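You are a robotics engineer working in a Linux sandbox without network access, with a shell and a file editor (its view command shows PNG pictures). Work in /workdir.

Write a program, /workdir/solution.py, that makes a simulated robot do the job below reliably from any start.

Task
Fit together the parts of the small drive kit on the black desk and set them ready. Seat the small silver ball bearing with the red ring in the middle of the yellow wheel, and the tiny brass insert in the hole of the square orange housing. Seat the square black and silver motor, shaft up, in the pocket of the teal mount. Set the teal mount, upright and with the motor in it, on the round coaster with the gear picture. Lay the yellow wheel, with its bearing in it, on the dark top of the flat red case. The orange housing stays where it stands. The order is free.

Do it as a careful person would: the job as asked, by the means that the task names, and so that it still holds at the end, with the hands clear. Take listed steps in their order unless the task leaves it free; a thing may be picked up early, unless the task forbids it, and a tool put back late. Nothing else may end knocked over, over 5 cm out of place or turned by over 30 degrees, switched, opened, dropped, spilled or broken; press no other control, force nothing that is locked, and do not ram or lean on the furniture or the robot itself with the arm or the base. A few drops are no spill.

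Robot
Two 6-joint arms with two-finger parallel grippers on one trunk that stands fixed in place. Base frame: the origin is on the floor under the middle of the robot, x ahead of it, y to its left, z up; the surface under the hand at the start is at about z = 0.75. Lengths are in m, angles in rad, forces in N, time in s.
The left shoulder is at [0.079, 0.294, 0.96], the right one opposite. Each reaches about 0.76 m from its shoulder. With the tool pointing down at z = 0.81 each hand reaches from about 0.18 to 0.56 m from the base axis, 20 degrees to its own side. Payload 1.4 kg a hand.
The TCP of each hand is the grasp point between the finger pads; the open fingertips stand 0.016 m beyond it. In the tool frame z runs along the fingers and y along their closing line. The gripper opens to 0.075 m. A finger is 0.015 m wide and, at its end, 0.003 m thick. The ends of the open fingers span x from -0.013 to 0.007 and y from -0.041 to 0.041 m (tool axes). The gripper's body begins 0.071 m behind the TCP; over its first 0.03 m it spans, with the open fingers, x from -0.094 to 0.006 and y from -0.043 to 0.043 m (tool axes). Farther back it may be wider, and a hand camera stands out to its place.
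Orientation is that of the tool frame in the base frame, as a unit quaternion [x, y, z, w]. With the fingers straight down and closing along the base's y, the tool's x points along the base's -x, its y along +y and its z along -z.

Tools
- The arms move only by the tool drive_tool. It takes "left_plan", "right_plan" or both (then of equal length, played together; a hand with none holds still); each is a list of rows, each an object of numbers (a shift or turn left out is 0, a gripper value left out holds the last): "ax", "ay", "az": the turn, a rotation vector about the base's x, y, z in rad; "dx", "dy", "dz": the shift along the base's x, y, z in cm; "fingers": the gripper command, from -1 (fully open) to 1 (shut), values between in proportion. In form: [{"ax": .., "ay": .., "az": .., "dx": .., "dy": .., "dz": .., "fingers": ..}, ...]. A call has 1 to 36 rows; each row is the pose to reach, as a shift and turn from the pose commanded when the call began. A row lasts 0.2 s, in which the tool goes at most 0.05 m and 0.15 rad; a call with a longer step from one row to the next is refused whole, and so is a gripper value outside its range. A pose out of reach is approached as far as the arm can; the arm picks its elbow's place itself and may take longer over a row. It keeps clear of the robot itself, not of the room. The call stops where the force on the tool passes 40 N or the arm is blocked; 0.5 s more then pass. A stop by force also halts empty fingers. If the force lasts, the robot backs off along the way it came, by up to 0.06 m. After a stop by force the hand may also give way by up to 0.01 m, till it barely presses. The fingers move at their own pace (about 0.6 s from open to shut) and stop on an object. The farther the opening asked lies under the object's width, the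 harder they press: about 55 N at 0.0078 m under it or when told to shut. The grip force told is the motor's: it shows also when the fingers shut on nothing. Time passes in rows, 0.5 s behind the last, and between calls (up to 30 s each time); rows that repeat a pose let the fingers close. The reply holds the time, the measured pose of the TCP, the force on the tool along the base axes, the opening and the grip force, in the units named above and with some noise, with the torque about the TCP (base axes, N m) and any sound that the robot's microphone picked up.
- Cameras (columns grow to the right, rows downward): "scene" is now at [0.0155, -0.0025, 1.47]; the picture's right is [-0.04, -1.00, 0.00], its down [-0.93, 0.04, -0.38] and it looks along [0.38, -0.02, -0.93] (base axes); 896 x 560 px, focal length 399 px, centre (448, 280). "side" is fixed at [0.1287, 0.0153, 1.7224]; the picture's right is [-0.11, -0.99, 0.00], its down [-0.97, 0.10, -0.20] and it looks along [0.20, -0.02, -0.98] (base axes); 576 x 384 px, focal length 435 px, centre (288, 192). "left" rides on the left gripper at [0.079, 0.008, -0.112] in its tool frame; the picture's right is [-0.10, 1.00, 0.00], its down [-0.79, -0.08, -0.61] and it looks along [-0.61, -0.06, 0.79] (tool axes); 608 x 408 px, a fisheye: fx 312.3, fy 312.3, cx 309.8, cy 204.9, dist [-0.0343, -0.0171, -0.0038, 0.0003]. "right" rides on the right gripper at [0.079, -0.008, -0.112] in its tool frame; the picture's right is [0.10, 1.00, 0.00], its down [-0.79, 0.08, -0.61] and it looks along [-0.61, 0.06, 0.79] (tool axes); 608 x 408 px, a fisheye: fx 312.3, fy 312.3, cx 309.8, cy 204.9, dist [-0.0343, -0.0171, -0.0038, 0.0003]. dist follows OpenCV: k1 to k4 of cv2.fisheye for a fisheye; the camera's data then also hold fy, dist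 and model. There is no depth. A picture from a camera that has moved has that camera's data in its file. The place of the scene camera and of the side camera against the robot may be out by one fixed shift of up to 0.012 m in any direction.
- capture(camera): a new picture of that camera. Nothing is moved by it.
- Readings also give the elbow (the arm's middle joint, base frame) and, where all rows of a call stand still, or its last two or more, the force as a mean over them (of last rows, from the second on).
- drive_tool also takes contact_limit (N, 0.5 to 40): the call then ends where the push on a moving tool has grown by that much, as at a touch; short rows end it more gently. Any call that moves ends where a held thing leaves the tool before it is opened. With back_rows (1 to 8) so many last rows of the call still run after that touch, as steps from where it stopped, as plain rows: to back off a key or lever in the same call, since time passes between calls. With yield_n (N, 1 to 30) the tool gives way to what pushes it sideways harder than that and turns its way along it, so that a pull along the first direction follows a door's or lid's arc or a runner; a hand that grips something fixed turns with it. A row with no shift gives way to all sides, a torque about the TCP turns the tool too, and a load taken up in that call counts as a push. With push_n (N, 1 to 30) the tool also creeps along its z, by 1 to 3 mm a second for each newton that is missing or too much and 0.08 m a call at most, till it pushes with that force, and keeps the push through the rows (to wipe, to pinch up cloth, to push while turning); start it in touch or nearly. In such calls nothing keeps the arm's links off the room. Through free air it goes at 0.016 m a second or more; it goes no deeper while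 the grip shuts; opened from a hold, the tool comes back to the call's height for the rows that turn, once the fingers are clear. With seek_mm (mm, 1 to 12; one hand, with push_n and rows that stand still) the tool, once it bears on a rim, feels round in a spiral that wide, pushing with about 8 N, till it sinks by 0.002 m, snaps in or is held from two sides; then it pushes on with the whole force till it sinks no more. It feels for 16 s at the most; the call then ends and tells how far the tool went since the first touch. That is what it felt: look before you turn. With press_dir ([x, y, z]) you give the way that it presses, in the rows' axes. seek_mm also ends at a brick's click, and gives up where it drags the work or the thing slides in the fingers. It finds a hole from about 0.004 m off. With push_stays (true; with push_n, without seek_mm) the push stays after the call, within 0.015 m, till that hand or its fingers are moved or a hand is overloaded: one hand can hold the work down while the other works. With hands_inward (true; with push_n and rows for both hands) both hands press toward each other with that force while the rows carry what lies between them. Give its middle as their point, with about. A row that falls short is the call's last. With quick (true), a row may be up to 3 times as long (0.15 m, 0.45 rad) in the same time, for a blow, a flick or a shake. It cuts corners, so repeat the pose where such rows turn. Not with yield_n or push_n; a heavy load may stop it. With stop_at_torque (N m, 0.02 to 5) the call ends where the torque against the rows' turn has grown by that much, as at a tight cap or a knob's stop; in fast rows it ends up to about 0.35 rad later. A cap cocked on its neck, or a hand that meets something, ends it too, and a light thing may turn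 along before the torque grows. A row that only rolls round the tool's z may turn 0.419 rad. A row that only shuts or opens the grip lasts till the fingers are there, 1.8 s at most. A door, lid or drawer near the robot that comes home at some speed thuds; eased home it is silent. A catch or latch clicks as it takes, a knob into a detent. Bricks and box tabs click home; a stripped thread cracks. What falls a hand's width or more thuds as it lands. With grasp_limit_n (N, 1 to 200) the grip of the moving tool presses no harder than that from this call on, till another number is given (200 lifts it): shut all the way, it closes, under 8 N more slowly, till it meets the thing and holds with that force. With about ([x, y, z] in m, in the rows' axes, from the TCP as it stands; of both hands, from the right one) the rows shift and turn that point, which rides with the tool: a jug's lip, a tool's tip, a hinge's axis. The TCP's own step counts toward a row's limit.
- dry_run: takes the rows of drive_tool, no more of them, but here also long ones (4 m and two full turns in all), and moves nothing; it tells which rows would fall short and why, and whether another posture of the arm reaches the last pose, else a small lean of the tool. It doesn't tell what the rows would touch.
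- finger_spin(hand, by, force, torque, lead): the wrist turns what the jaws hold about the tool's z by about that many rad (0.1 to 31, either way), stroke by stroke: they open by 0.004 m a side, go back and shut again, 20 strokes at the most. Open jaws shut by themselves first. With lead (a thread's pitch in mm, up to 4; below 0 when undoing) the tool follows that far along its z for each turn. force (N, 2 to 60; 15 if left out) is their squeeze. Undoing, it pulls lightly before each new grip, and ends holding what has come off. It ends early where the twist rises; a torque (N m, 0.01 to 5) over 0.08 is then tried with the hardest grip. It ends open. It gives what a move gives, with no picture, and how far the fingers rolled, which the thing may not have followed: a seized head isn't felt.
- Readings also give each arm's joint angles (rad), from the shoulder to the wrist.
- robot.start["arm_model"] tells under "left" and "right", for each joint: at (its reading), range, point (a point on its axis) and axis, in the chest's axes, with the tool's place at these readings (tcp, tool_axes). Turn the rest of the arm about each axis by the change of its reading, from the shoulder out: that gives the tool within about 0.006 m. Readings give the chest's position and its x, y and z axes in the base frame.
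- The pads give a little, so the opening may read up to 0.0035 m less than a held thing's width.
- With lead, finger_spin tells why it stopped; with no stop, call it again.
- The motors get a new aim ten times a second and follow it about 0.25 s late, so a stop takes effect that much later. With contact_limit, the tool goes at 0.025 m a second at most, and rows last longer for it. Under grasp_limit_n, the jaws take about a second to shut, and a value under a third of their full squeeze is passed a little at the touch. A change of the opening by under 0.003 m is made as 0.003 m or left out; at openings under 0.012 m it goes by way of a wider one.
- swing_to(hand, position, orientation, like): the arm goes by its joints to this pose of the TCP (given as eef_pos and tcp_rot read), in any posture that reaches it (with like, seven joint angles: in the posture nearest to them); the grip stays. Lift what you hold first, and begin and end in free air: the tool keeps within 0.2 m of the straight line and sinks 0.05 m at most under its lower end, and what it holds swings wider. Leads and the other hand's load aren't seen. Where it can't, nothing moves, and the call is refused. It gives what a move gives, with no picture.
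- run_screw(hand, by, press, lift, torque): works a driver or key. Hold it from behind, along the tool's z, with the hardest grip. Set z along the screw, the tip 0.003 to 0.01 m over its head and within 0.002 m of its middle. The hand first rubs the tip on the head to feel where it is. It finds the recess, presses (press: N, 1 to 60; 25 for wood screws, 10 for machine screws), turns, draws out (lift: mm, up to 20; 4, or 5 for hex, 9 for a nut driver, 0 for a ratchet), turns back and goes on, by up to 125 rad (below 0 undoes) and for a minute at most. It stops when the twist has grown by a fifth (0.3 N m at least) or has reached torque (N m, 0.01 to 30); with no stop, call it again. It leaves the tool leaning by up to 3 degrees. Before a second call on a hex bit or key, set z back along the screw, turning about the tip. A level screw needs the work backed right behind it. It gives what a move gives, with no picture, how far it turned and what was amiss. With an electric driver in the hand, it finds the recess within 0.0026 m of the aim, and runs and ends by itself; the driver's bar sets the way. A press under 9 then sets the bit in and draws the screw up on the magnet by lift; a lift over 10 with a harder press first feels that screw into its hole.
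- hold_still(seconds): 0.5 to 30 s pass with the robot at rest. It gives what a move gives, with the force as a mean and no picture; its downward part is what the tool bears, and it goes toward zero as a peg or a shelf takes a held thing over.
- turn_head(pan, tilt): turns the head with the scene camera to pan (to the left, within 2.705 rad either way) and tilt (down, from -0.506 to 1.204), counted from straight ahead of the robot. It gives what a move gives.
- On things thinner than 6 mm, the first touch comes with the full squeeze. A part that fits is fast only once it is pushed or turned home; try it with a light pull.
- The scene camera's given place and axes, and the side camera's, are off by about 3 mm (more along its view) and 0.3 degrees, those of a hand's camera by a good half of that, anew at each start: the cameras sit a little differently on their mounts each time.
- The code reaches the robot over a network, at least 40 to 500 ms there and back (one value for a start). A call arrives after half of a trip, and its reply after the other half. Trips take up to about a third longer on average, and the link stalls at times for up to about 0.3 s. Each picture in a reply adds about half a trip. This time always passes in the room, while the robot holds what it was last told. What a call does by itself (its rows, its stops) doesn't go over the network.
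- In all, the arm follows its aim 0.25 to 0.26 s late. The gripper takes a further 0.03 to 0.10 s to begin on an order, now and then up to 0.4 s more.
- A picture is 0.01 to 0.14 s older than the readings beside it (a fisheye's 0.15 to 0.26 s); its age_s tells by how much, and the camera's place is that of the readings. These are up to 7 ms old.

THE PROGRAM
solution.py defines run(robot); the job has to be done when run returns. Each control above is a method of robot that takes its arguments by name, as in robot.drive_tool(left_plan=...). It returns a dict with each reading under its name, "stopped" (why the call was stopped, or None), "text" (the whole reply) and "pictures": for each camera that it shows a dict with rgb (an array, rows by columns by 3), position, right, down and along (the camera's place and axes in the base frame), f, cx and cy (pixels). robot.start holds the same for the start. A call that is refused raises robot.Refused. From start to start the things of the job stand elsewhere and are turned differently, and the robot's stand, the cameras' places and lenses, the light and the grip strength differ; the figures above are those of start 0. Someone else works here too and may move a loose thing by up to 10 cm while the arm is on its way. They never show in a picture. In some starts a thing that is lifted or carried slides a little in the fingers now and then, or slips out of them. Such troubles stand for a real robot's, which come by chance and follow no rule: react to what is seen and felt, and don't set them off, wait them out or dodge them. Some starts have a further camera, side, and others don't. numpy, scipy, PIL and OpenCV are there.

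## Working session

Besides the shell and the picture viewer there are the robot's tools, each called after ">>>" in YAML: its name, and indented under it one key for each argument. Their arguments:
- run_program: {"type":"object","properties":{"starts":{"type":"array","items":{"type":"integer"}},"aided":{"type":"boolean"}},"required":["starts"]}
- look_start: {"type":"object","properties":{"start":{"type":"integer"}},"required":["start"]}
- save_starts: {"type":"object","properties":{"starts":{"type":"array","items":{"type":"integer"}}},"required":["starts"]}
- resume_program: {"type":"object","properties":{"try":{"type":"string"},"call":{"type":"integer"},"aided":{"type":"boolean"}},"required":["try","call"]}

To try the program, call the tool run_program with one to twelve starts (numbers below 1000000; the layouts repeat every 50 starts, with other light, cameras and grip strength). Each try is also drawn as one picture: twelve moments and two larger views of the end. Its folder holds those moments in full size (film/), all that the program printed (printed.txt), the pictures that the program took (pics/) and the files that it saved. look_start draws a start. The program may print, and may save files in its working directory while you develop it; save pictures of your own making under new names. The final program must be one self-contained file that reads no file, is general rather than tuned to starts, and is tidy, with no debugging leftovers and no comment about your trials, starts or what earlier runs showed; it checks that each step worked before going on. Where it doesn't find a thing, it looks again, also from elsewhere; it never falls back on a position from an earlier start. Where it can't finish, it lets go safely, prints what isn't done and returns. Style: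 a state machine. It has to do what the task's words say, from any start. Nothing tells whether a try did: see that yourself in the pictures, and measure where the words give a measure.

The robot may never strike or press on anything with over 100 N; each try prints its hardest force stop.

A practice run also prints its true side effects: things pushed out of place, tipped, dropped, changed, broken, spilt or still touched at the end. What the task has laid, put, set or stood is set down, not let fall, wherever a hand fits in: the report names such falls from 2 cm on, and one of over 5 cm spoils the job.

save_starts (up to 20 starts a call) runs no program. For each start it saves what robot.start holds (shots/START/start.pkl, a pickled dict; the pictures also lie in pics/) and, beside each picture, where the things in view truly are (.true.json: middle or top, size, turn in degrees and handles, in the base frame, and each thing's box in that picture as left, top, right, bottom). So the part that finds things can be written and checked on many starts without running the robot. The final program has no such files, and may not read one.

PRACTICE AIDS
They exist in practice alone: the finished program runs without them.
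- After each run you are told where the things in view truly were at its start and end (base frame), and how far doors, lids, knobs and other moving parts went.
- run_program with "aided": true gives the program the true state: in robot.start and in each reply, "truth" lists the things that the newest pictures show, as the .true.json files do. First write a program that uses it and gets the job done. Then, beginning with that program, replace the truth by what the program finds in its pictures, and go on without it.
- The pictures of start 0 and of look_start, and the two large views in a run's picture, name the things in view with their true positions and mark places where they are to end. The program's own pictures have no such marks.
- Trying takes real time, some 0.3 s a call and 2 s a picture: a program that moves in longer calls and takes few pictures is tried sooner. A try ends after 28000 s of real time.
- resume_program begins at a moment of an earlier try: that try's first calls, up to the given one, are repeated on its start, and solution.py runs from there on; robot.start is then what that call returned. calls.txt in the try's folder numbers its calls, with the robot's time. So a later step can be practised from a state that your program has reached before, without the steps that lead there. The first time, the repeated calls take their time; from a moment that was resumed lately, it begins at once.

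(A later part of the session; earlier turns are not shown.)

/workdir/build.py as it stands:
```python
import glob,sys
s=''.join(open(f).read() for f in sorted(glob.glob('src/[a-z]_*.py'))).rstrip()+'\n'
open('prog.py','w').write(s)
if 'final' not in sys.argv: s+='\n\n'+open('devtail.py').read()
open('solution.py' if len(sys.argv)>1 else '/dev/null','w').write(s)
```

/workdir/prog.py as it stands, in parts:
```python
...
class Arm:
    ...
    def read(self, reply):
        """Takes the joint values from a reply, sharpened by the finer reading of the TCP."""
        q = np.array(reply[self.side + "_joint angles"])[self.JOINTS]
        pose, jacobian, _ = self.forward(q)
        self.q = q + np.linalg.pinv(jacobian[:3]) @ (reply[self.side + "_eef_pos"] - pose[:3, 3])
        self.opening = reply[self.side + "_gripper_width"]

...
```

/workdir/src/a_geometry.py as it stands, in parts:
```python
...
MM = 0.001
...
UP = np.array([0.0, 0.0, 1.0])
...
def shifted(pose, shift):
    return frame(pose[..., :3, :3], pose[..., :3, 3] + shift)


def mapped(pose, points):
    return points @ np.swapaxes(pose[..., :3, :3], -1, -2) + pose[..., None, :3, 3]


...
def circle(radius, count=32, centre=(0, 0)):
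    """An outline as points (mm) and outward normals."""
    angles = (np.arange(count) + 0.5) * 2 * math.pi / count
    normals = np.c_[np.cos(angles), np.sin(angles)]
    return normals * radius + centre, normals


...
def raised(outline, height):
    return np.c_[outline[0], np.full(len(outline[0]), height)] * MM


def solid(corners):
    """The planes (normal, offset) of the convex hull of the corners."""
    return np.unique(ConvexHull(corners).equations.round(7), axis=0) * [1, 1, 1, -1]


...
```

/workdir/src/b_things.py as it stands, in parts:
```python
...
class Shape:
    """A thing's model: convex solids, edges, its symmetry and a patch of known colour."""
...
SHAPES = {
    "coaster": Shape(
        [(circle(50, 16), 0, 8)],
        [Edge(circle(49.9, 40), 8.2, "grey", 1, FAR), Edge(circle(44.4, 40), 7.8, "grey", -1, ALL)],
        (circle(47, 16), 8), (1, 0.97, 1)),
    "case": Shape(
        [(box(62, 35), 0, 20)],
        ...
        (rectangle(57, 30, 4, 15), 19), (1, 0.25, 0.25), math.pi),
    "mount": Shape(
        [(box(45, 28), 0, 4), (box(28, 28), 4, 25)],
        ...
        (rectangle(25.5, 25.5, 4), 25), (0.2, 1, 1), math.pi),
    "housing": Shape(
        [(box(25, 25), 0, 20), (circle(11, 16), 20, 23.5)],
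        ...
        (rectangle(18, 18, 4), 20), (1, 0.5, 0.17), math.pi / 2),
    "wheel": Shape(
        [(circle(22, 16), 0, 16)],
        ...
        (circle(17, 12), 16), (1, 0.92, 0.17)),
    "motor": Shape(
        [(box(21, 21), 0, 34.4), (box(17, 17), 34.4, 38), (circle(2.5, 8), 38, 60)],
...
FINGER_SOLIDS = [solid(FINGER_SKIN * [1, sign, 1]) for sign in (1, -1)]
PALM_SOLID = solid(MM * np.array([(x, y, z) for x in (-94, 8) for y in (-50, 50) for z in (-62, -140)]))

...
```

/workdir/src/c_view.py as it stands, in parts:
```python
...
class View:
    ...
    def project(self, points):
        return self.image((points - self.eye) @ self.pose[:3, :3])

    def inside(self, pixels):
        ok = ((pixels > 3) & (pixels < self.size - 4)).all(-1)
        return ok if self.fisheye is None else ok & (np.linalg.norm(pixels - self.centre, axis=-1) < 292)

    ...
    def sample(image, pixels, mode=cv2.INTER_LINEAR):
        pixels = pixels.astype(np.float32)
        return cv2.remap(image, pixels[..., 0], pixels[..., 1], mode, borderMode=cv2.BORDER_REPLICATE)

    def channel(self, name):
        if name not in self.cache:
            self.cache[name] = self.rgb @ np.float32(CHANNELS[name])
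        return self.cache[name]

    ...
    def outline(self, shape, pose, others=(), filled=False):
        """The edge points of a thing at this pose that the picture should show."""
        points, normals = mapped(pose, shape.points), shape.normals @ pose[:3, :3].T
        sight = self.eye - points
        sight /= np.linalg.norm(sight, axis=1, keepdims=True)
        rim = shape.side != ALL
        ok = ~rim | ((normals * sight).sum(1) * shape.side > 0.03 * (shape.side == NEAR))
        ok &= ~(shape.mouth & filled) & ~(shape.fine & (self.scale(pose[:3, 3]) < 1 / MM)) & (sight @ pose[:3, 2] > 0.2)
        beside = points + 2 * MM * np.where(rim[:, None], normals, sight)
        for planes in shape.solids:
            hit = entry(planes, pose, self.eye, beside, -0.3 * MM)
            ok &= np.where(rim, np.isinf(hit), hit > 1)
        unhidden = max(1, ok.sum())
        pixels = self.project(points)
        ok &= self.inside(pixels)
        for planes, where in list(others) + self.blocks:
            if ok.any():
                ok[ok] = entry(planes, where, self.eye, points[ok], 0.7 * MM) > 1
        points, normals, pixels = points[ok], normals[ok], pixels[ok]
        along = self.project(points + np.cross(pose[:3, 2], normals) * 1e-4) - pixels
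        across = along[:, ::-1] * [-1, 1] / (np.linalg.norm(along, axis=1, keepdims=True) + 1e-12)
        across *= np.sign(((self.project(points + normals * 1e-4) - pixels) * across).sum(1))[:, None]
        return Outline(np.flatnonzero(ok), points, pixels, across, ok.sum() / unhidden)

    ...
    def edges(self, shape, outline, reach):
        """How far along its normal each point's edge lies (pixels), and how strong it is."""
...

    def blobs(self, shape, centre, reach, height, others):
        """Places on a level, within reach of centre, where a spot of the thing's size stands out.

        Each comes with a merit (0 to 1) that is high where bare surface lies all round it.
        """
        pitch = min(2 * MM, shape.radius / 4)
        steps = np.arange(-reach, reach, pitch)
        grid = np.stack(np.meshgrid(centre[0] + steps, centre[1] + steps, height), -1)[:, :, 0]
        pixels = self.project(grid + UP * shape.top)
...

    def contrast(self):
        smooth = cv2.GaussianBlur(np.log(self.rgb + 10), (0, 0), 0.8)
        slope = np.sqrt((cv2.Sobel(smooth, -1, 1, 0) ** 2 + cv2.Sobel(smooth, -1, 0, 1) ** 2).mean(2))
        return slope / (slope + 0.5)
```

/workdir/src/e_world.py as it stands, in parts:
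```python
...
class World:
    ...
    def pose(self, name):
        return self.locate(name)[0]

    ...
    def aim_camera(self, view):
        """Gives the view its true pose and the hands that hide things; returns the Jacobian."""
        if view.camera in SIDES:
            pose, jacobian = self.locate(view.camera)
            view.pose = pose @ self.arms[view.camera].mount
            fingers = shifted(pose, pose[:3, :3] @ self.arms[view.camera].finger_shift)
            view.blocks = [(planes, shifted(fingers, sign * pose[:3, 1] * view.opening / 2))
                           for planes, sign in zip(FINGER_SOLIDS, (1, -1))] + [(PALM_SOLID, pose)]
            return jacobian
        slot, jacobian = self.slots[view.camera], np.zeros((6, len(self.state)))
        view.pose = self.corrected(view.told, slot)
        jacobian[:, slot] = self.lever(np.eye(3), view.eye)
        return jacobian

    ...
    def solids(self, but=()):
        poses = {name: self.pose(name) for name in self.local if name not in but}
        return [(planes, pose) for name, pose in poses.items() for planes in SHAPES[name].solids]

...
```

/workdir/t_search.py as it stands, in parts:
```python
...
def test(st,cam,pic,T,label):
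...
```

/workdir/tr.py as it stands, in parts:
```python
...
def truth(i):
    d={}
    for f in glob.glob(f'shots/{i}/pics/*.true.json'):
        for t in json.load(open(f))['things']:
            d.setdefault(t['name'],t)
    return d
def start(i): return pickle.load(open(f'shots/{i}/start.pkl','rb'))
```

```bash
cd /workdir && export OMP_NUM_THREADS=1 OPENBLAS_NUM_THREADS=1 && python - <<'E'
s=open('src/a_geometry.py').read()
a=s.index("def solid(corners)"); 
s=s[:a]+'''class Solid:
    """The convex hull of some corners."""

    def __init__(self, corners):
        self.corners = corners
        planes = np.unique(ConvexHull(corners).equations.round(7), axis=0)
        self.normals, self.offsets = planes[:, :3].T, -planes[:, 3]

    def distance(self, pose, points):
        return ((points - pose[:3, 3]) @ pose[:3, :3] @ self.normals - self.offsets).max(-1)

    def entry(self, pose, eye, points, margin):
        """Where rays from the eye (0) through the points (1) enter it; inf if they miss."""
        origin = (eye - pose[:3, 3]) @ pose[:3, :3]
        rate = (points - eye) @ pose[:3, :3] @ self.normals
        share = (self.offsets + margin - origin @ self.normals) / np.where(np.abs(rate) < 1e-12, 1e-12, rate)
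        first, last = np.where(rate < 0, share, 0).max(1), np.where(rate >= 0, share, 9).min(1)
        return np.where(first < last, first, np.inf)


def prism(outline, bottom, top):
    return Solid(np.vstack([raised(outline, bottom), raised(outline, top)]))


'''
open('src/a_geometry.py','w').write(s)
s=open('src/b_things.py').read()
s=s.replace("[solid(","[Solid(").replace("= solid(","= Solid(")
i=s.index('    "coaster": Shape('); j=s.index('    "case": Shape('); k=s.index('    "mount": Shape('); l=s.index('    "housing": Shape('); m=s.index('    "wheel": Shape('); n=s.index('    "motor": Shape(')
s=s[:i]+s[i:j]+s[k:l]+s[m:n]+s[l:m]+s[j:k]+s[n:]
open('src/b_things.py','w').write(s)
s=open('src/c_view.py').read()
s=s.replace('''        for planes in shape.solids:
            hit = entry(planes, pose, self.eye, beside, -0.3 * MM)''','''        for solid in shape.solids:
            hit = solid.entry(pose, self.eye, beside, -0.3 * MM)''')
s=s.replace('''        for planes, where in list(others) + self.blocks:
            if ok.any():
                ok[ok] = entry(planes, where, self.eye, points[ok], 0.7 * MM) > 1''','''        for solid, where in list(others) + self.blocks:
            if ok.any():
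                ok[ok] = solid.entry(where, self.eye, points[ok], 0.7 * MM) > 1''')
a=s.index("    def blobs("); b=s.index("    def contrast(")
s=s[:a]+'''    def uncovered(self, others):
        """A mask of the picture without the hand and the other things."""
        mask = self.inside(np.dstack(np.meshgrid(*map(np.arange, self.size)))).astype(np.uint8)
        for solid, where in others + self.blocks:
            pixels = self.project(mapped(where, solid.corners))
            if self.inside(pixels).any():
                cv2.fillConvexPoly(mask, cv2.convexHull(np.rint(pixels).astype(np.int32)), 0)
        return cv2.erode(mask, np.ones((5, 5)))

    def blobs(self, shape, centre, reach, height, others):
        """Places on a level, within reach of centre, where a spot of the thing's size stands out.

        Each comes with a merit (0 to 1) that is high where bare surface lies all round it.
        """
        pitch = min(2 * MM, shape.radius / 4)
        steps = np.arange(-reach, reach, pitch)
        grid = np.stack(np.meshgrid(centre[0] + steps, centre[1] + steps, height), -1)[:, :, 0]
        pixels, mask = self.project(grid + UP * shape.top), self.uncovered(others)
        shown = self.sample(mask, pixels, cv2.INTER_NEAREST) > 0
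        if not shown.any():
            return []
        surface = np.median(self.sample(self.rgb, pixels)[shown], axis=0) + 1
        above = self.sample(self.channel(shape.edges[0].channel), pixels)
        above[~shown] = np.median(above[shown])
        width = 0.6 * shape.radius / pitch
        spot = cv2.GaussianBlur(above, (0, 0), width) - cv2.GaussianBlur(above, (0, 0), 2 * width)
        peaks = (spot == cv2.dilate(spot, np.ones((7, 7)))) & (spot > 1) & shown
        if not peaks.any():
            return []
        places, ring = grid[peaks], raised(circle(shape.radius / MM + 5, 24), 0)
        beyond = (places - self.eye) @ ring.T > 0
        around = self.project(places[:, None] + ring + beyond[..., None] * UP * shape.top)
        colours, free = self.sample(self.rgb, around), self.sample(mask, around, cv2.INTER_NEAREST)
        gain = colours.sum(-1) / surface.sum()
        plain = (gain < 1.7) & (np.linalg.norm(colours - gain[..., None] * surface, axis=-1) < 16)
        bare = (plain * free).sum(1) / np.maximum(free.sum(1), 6)
        merit = bare ** (3 if shape.radius < 15 * MM else 0.4)
        return [(places[k], merit[k]) for k in np.argsort(-spot[peaks] * bare ** 3)]

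'''+s[b:]
open('src/c_view.py','w').write(s)
s=open('src/e_world.py').read()
s=s.replace('''[(planes, shifted(fingers, sign * pose[:3, 1] * view.opening / 2))
                           for planes, sign in''','''[(solid, shifted(fingers, sign * pose[:3, 1] * view.opening / 2))
                           for solid, sign in''').replace("[(planes, pose) for name, pose in poses.items() for planes in SHAPES[name].solids]","[(solid, pose) for name, pose in poses.items() for solid in SHAPES[name].solids]")
open('src/e_world.py','w').write(s)
E
python build.py && timeout 300 python t_search.py | grep scene; cat > t5.py <<'E'
from t_search import *
for i in range(40):
    s=start(i); test(s,'scene',s['pictures']['scene'],truth(i),str(i))
E
timeout 500 python t5.py
```

```text
3 scene coas 0.92 3 | moun 0.88 3 | whee 0.79 4 | hous 0.86 4 | case 0.83 5 | moto 0.85 1 | bear 0.77 6 | inse 0.84 4 0.8s []
5 scene coas 0.91 4 | moun 0.83 4 | whee 0.79 5 | hous 0.82 6 | case 0.81 6 | moto 0.88 3 | bear 0.63 6 | inse 0.80 6 0.8s []
10 scene coas 0.87 6 | moun 0.81 4 | whee 0.91 3 | hous 0.83 5 | case 0.81 7 | moto 0.90 6 | bear 0.78 6 | inse 0.80 5 0.8s []
16 scene coas 0.93 5 | moun 0.78 4 | whee 0.91 5 | hous 0.85 5 | case 0.81 3 | moto 0.79 7 | bear 0.76 4 | inse 0.76 4 0.8s []
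23 scene coas 0.93 6 | moun 0.82 5 | whee 0.86 4 | hous 0.90 4 | case 0.84 7 | moto 0.90 5 | bear 0.79 7 | inse 0.80 4 0.8s []
29 scene coas 0.93 9 | moun 0.82 6 | whee 0.92 8 | hous 0.86 8 | case 0.84 10 | moto 0.88 7 | bear 0.78 9 | inse 0.80 8 0.8s []
0 coas 0.81 5 | moun 0.75 2 | whee 0.83 5 | hous 0.84 6 | case 0.83 6 | moto 0.56 438/29** | bear 0.82 7 | inse 0.74 4 0.9s []
1 coas 0.51 10 | moun 0.72 5 | whee 0.84 7 | hous 0.82 7 | case 0.80 12 | moto 0.66 275/-27** | bear 0.75 9 | inse 0.79 -1 0.8s []
2 coas ----- ! | moun 0.72 2 | whee 0.71 3 | hous ----- ! | case 0.81 3 | moto 0.52 237/32** | bear 0.63 5 | inse 0.81 -1 0.7s []
3 coas 0.55 5 | moun 0.81 3 | whee 0.77 4 | hous 0.90 4 | case 0.57 4 | moto 0.68 34/-7** | bear 0.66 6 | inse 0.81 5 0.8s []
4 coas 0.64 7 | moun 0.70 4 | whee 0.70 4 | hous 0.69 5 | case 0.78 10 | moto 0.54 400** | bear 0.57 6 | inse 0.82 6 0.8s []
5 coas ----- ! | moun 0.50 4 | whee 0.76 5 | hous ----- ! | case 0.78 6 | moto 0.58 421/37** | bear 0.60 6 | inse 0.79 5 0.7s []
6 coas 0.69 7 | moun 0.72 3 | whee 0.80 5 | hous 0.86 4 | case 0.79 8 | moto 0.79 2 | bear 0.71 6 | inse 0.79 5 0.8s []
7 coas 0.91 3 | moun 0.75 5 | whee 0.90 1 | hous 0.87 2 | case 0.82 3 | moto 0.59 206/-12** | bear 0.61 4 | inse 0.78 -1 0.8s []
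8 coas ----- ! | moun 0.51 8 | whee 0.82 12 | hous 0.86 9 | case 0.81 16 | moto 0.90 7 | bear 0.76 11 | inse 0.81 12 0.7s []
9 coas 0.73 9 | moun 0.72 7 | whee 0.89 3 | hous 0.81 4 | case 0.80 6 | moto 0.85 8 | bear 0.48 3 | inse 0.83 4 0.8s []
10 coas 0.63 6 | moun 0.77 5 | whee 0.89 3 | hous 0.78 4 | case 0.81 7 | moto 0.89 8 | bear 0.83 5 | inse 0.73 6 0.8s []
11 coas ----- ! | moun 0.51 8 | whee 0.67 7 | hous 0.85 5 | case 0.83 7 | moto 0.56 214/-8** | bear ----- ! | inse 0.68 -1 0.7s []
12 coas 0.77 10 | moun 0.67 7 | whee 0.69 5 | hous 0.82 7 | case ----- ! | moto 0.84 5 | bear 0.78 7 | inse ----- ! 0.7s []
13 coas 0.61 12 | moun 0.86 9 | whee 0.78 13 | hous 0.89 13 | case 0.84 18 | moto 0.90 106/-21** | bear 0.71 14 | inse 0.88 16 0.8s []
14 coas 0.66 11 | moun 0.60 6 | whee 0.79 6 | hous 0.78 5 | case 0.77 13 | moto 0.81 2 | bear 0.77 9 | inse 0.84 6 0.8s []
15 coas 0.55 9 | moun ----- ! | whee 0.84 8 | hous 0.84 7 | case 0.64 11 | moto 0.72 211/-22** | bear 0.79 8 | inse 0.77 8 0.8s []
16 coas 0.74 4 | moun 0.76 5 | whee 0.88 4 | hous 0.88 4 | case 0.82 4 | moto 0.88 5 | bear 0.79 4 | inse 0.86 4 0.8s []
17 coas 0.46 2 | moun 0.81 2 | whee 0.82 1 | hous 0.89 1 | case 0.80 1 | moto 0.78 86/-12** | bear 0.74 1 | inse 0.83 1 0.8s []
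18 coas ----- ! | moun 0.59 6 | whee 0.62 3 | hous 0.77 3 | case 0.66 7 | moto 0.52 368/-20** | bear ----- ! | inse 0.78 -1 0.7s []
19 coas 0.81 3 | moun 0.76 2 | whee 0.86 2 | hous 0.90 3 | case 0.81 3 | moto 0.89 3 | bear 0.82 2 | inse 0.73 2 0.8s []
20 coas 0.84 4 | moun 0.77 3 | whee 0.82 3 | hous 0.86 1 | case 0.79 5 | moto 0.62 213/36** | bear 0.78 3 | inse 0.74 1 0.8s []
21 coas 0.61 5 | moun 0.77 6 | whee 0.85 7 | hous 0.85 6 | case 0.77 5 | moto 0.59 214/-29** | bear 0.74 8 | inse 0.86 9 0.8s []
22 coas 0.67 7 | moun 0.75 5 | whee 0.77 6 | hous 0.88 5 | case 0.83 6 | moto 0.62 150/26** | bear 0.78 6 | inse 0.79 6 0.8s []
23 coas 0.64 3 | moun 0.78 3 | whee 0.84 5 | hous 0.88 4 | case 0.78 4 | moto 0.88 4 | bear 0.71 4 | inse 0.81 5 0.8s []
24 coas 0.62 9 | moun 0.54 5 | whee ----- ! | hous 0.85 6 | case 0.49 9 | moto 0.86 6 | bear 0.49 6 | inse 0.79 5 0.8s []
25 coas 0.91 4 | moun 0.73 2 | whee 0.79 2 | hous 0.84 3 | case 0.84 3 | moto 0.90 5 | bear 0.72 4 | inse 0.83 3 0.8s []
26 coas 0.86 5 | moun 0.78 3 | whee 0.72 5 | hous 0.86 4 | case 0.76 9 | moto 0.70 3 | bear 0.71 8 | inse 0.74 -1 0.8s []
27 coas ----- ! | moun 0.64 4 | whee 0.71 4 | hous 0.78 3 | case ----- ! | moto 0.64 484/32** | bear 0.52 3 | inse 0.80 4 0.8s []
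28 coas 0.72 7 | moun 0.55 8 | whee 0.91 5 | hous 0.83 7 | case 0.82 4 | moto 0.61 100/16** | bear 0.74 5 | inse 0.79 -1 0.9s []
29 coas 0.70 8 | moun 0.79 8 | whee 0.78 8 | hous 0.86 8 | case 0.79 7 | moto 0.78 4/27 | bear 0.71 9 | inse 0.78 347** 0.9s []
30 coas 0.61 12 | moun 0.73 10 | whee 0.90 7 | hous 0.91 8 | case 0.55 11 | moto 0.78 222** | bear 0.65 10 | inse 0.77 10 0.8s []
31 coas ----- ! | moun 0.55 3 | whee 0.85 3 | hous 0.87 4 | case 0.83 4 | moto 0.68 107/-39** | bear 0.73 4 | inse 0.81 4 0.8s []
32 coas 0.81 5 | moun 0.74 4 | whee 0.89 6 | hous 0.87 5 | case 0.78 4 | moto 0.83 4 | bear 0.68 6 | inse 0.77 5 0.8s []
33 coas 0.90 7 | moun 0.81 6 | whee 0.91 2 | hous 0.89 5 | case ----- ! | moto 0.63 430/-15** | bear 0.76 4 | inse 0.78 -1 0.8s []
34 coas 0.80 8 | moun 0.64 6 | whee 0.91 3 | hous 0.84 3 | case 0.59 7 | moto 0.91 7 | bear 0.81 5 | inse 0.78 4 0.8s []
35 coas 0.61 9 | moun 0.75 9 | whee 0.87 4 | hous 0.80 8 | case 0.82 7 | moto 0.64 168/35** | bear 0.80 7 | inse 0.80 5 0.7s []
36 coas 0.56 5 | moun 0.83 4 | whee 0.88 3 | hous 0.87 5 | case 0.84 7 | moto 0.91 144/-26** | bear 0.65 6 | inse 0.82 -1 0.8s []
37 coas 0.62 2 | moun 0.61 3 | whee 0.64 4 | hous 0.81 1 | case 0.81 3 | moto 0.58 319/32** | bear 0.77 1 | inse 0.65 -1 0.8s ['motor']
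38 coas 0.78 4 | moun 0.69 4 | whee 0.80 2 | hous 0.87 3 | case 0.86 4 | moto 0.89 6 | bear 0.81 3 | inse 0.77 -1 0.7s []
39 coas 0.71 9 | moun 0.76 6 | whee 0.90 5 | hous 0.85 8 | case 0.81 12 | moto 0.73 6 | bear 0.77 8 | inse 0.77 9 0.8s []
```

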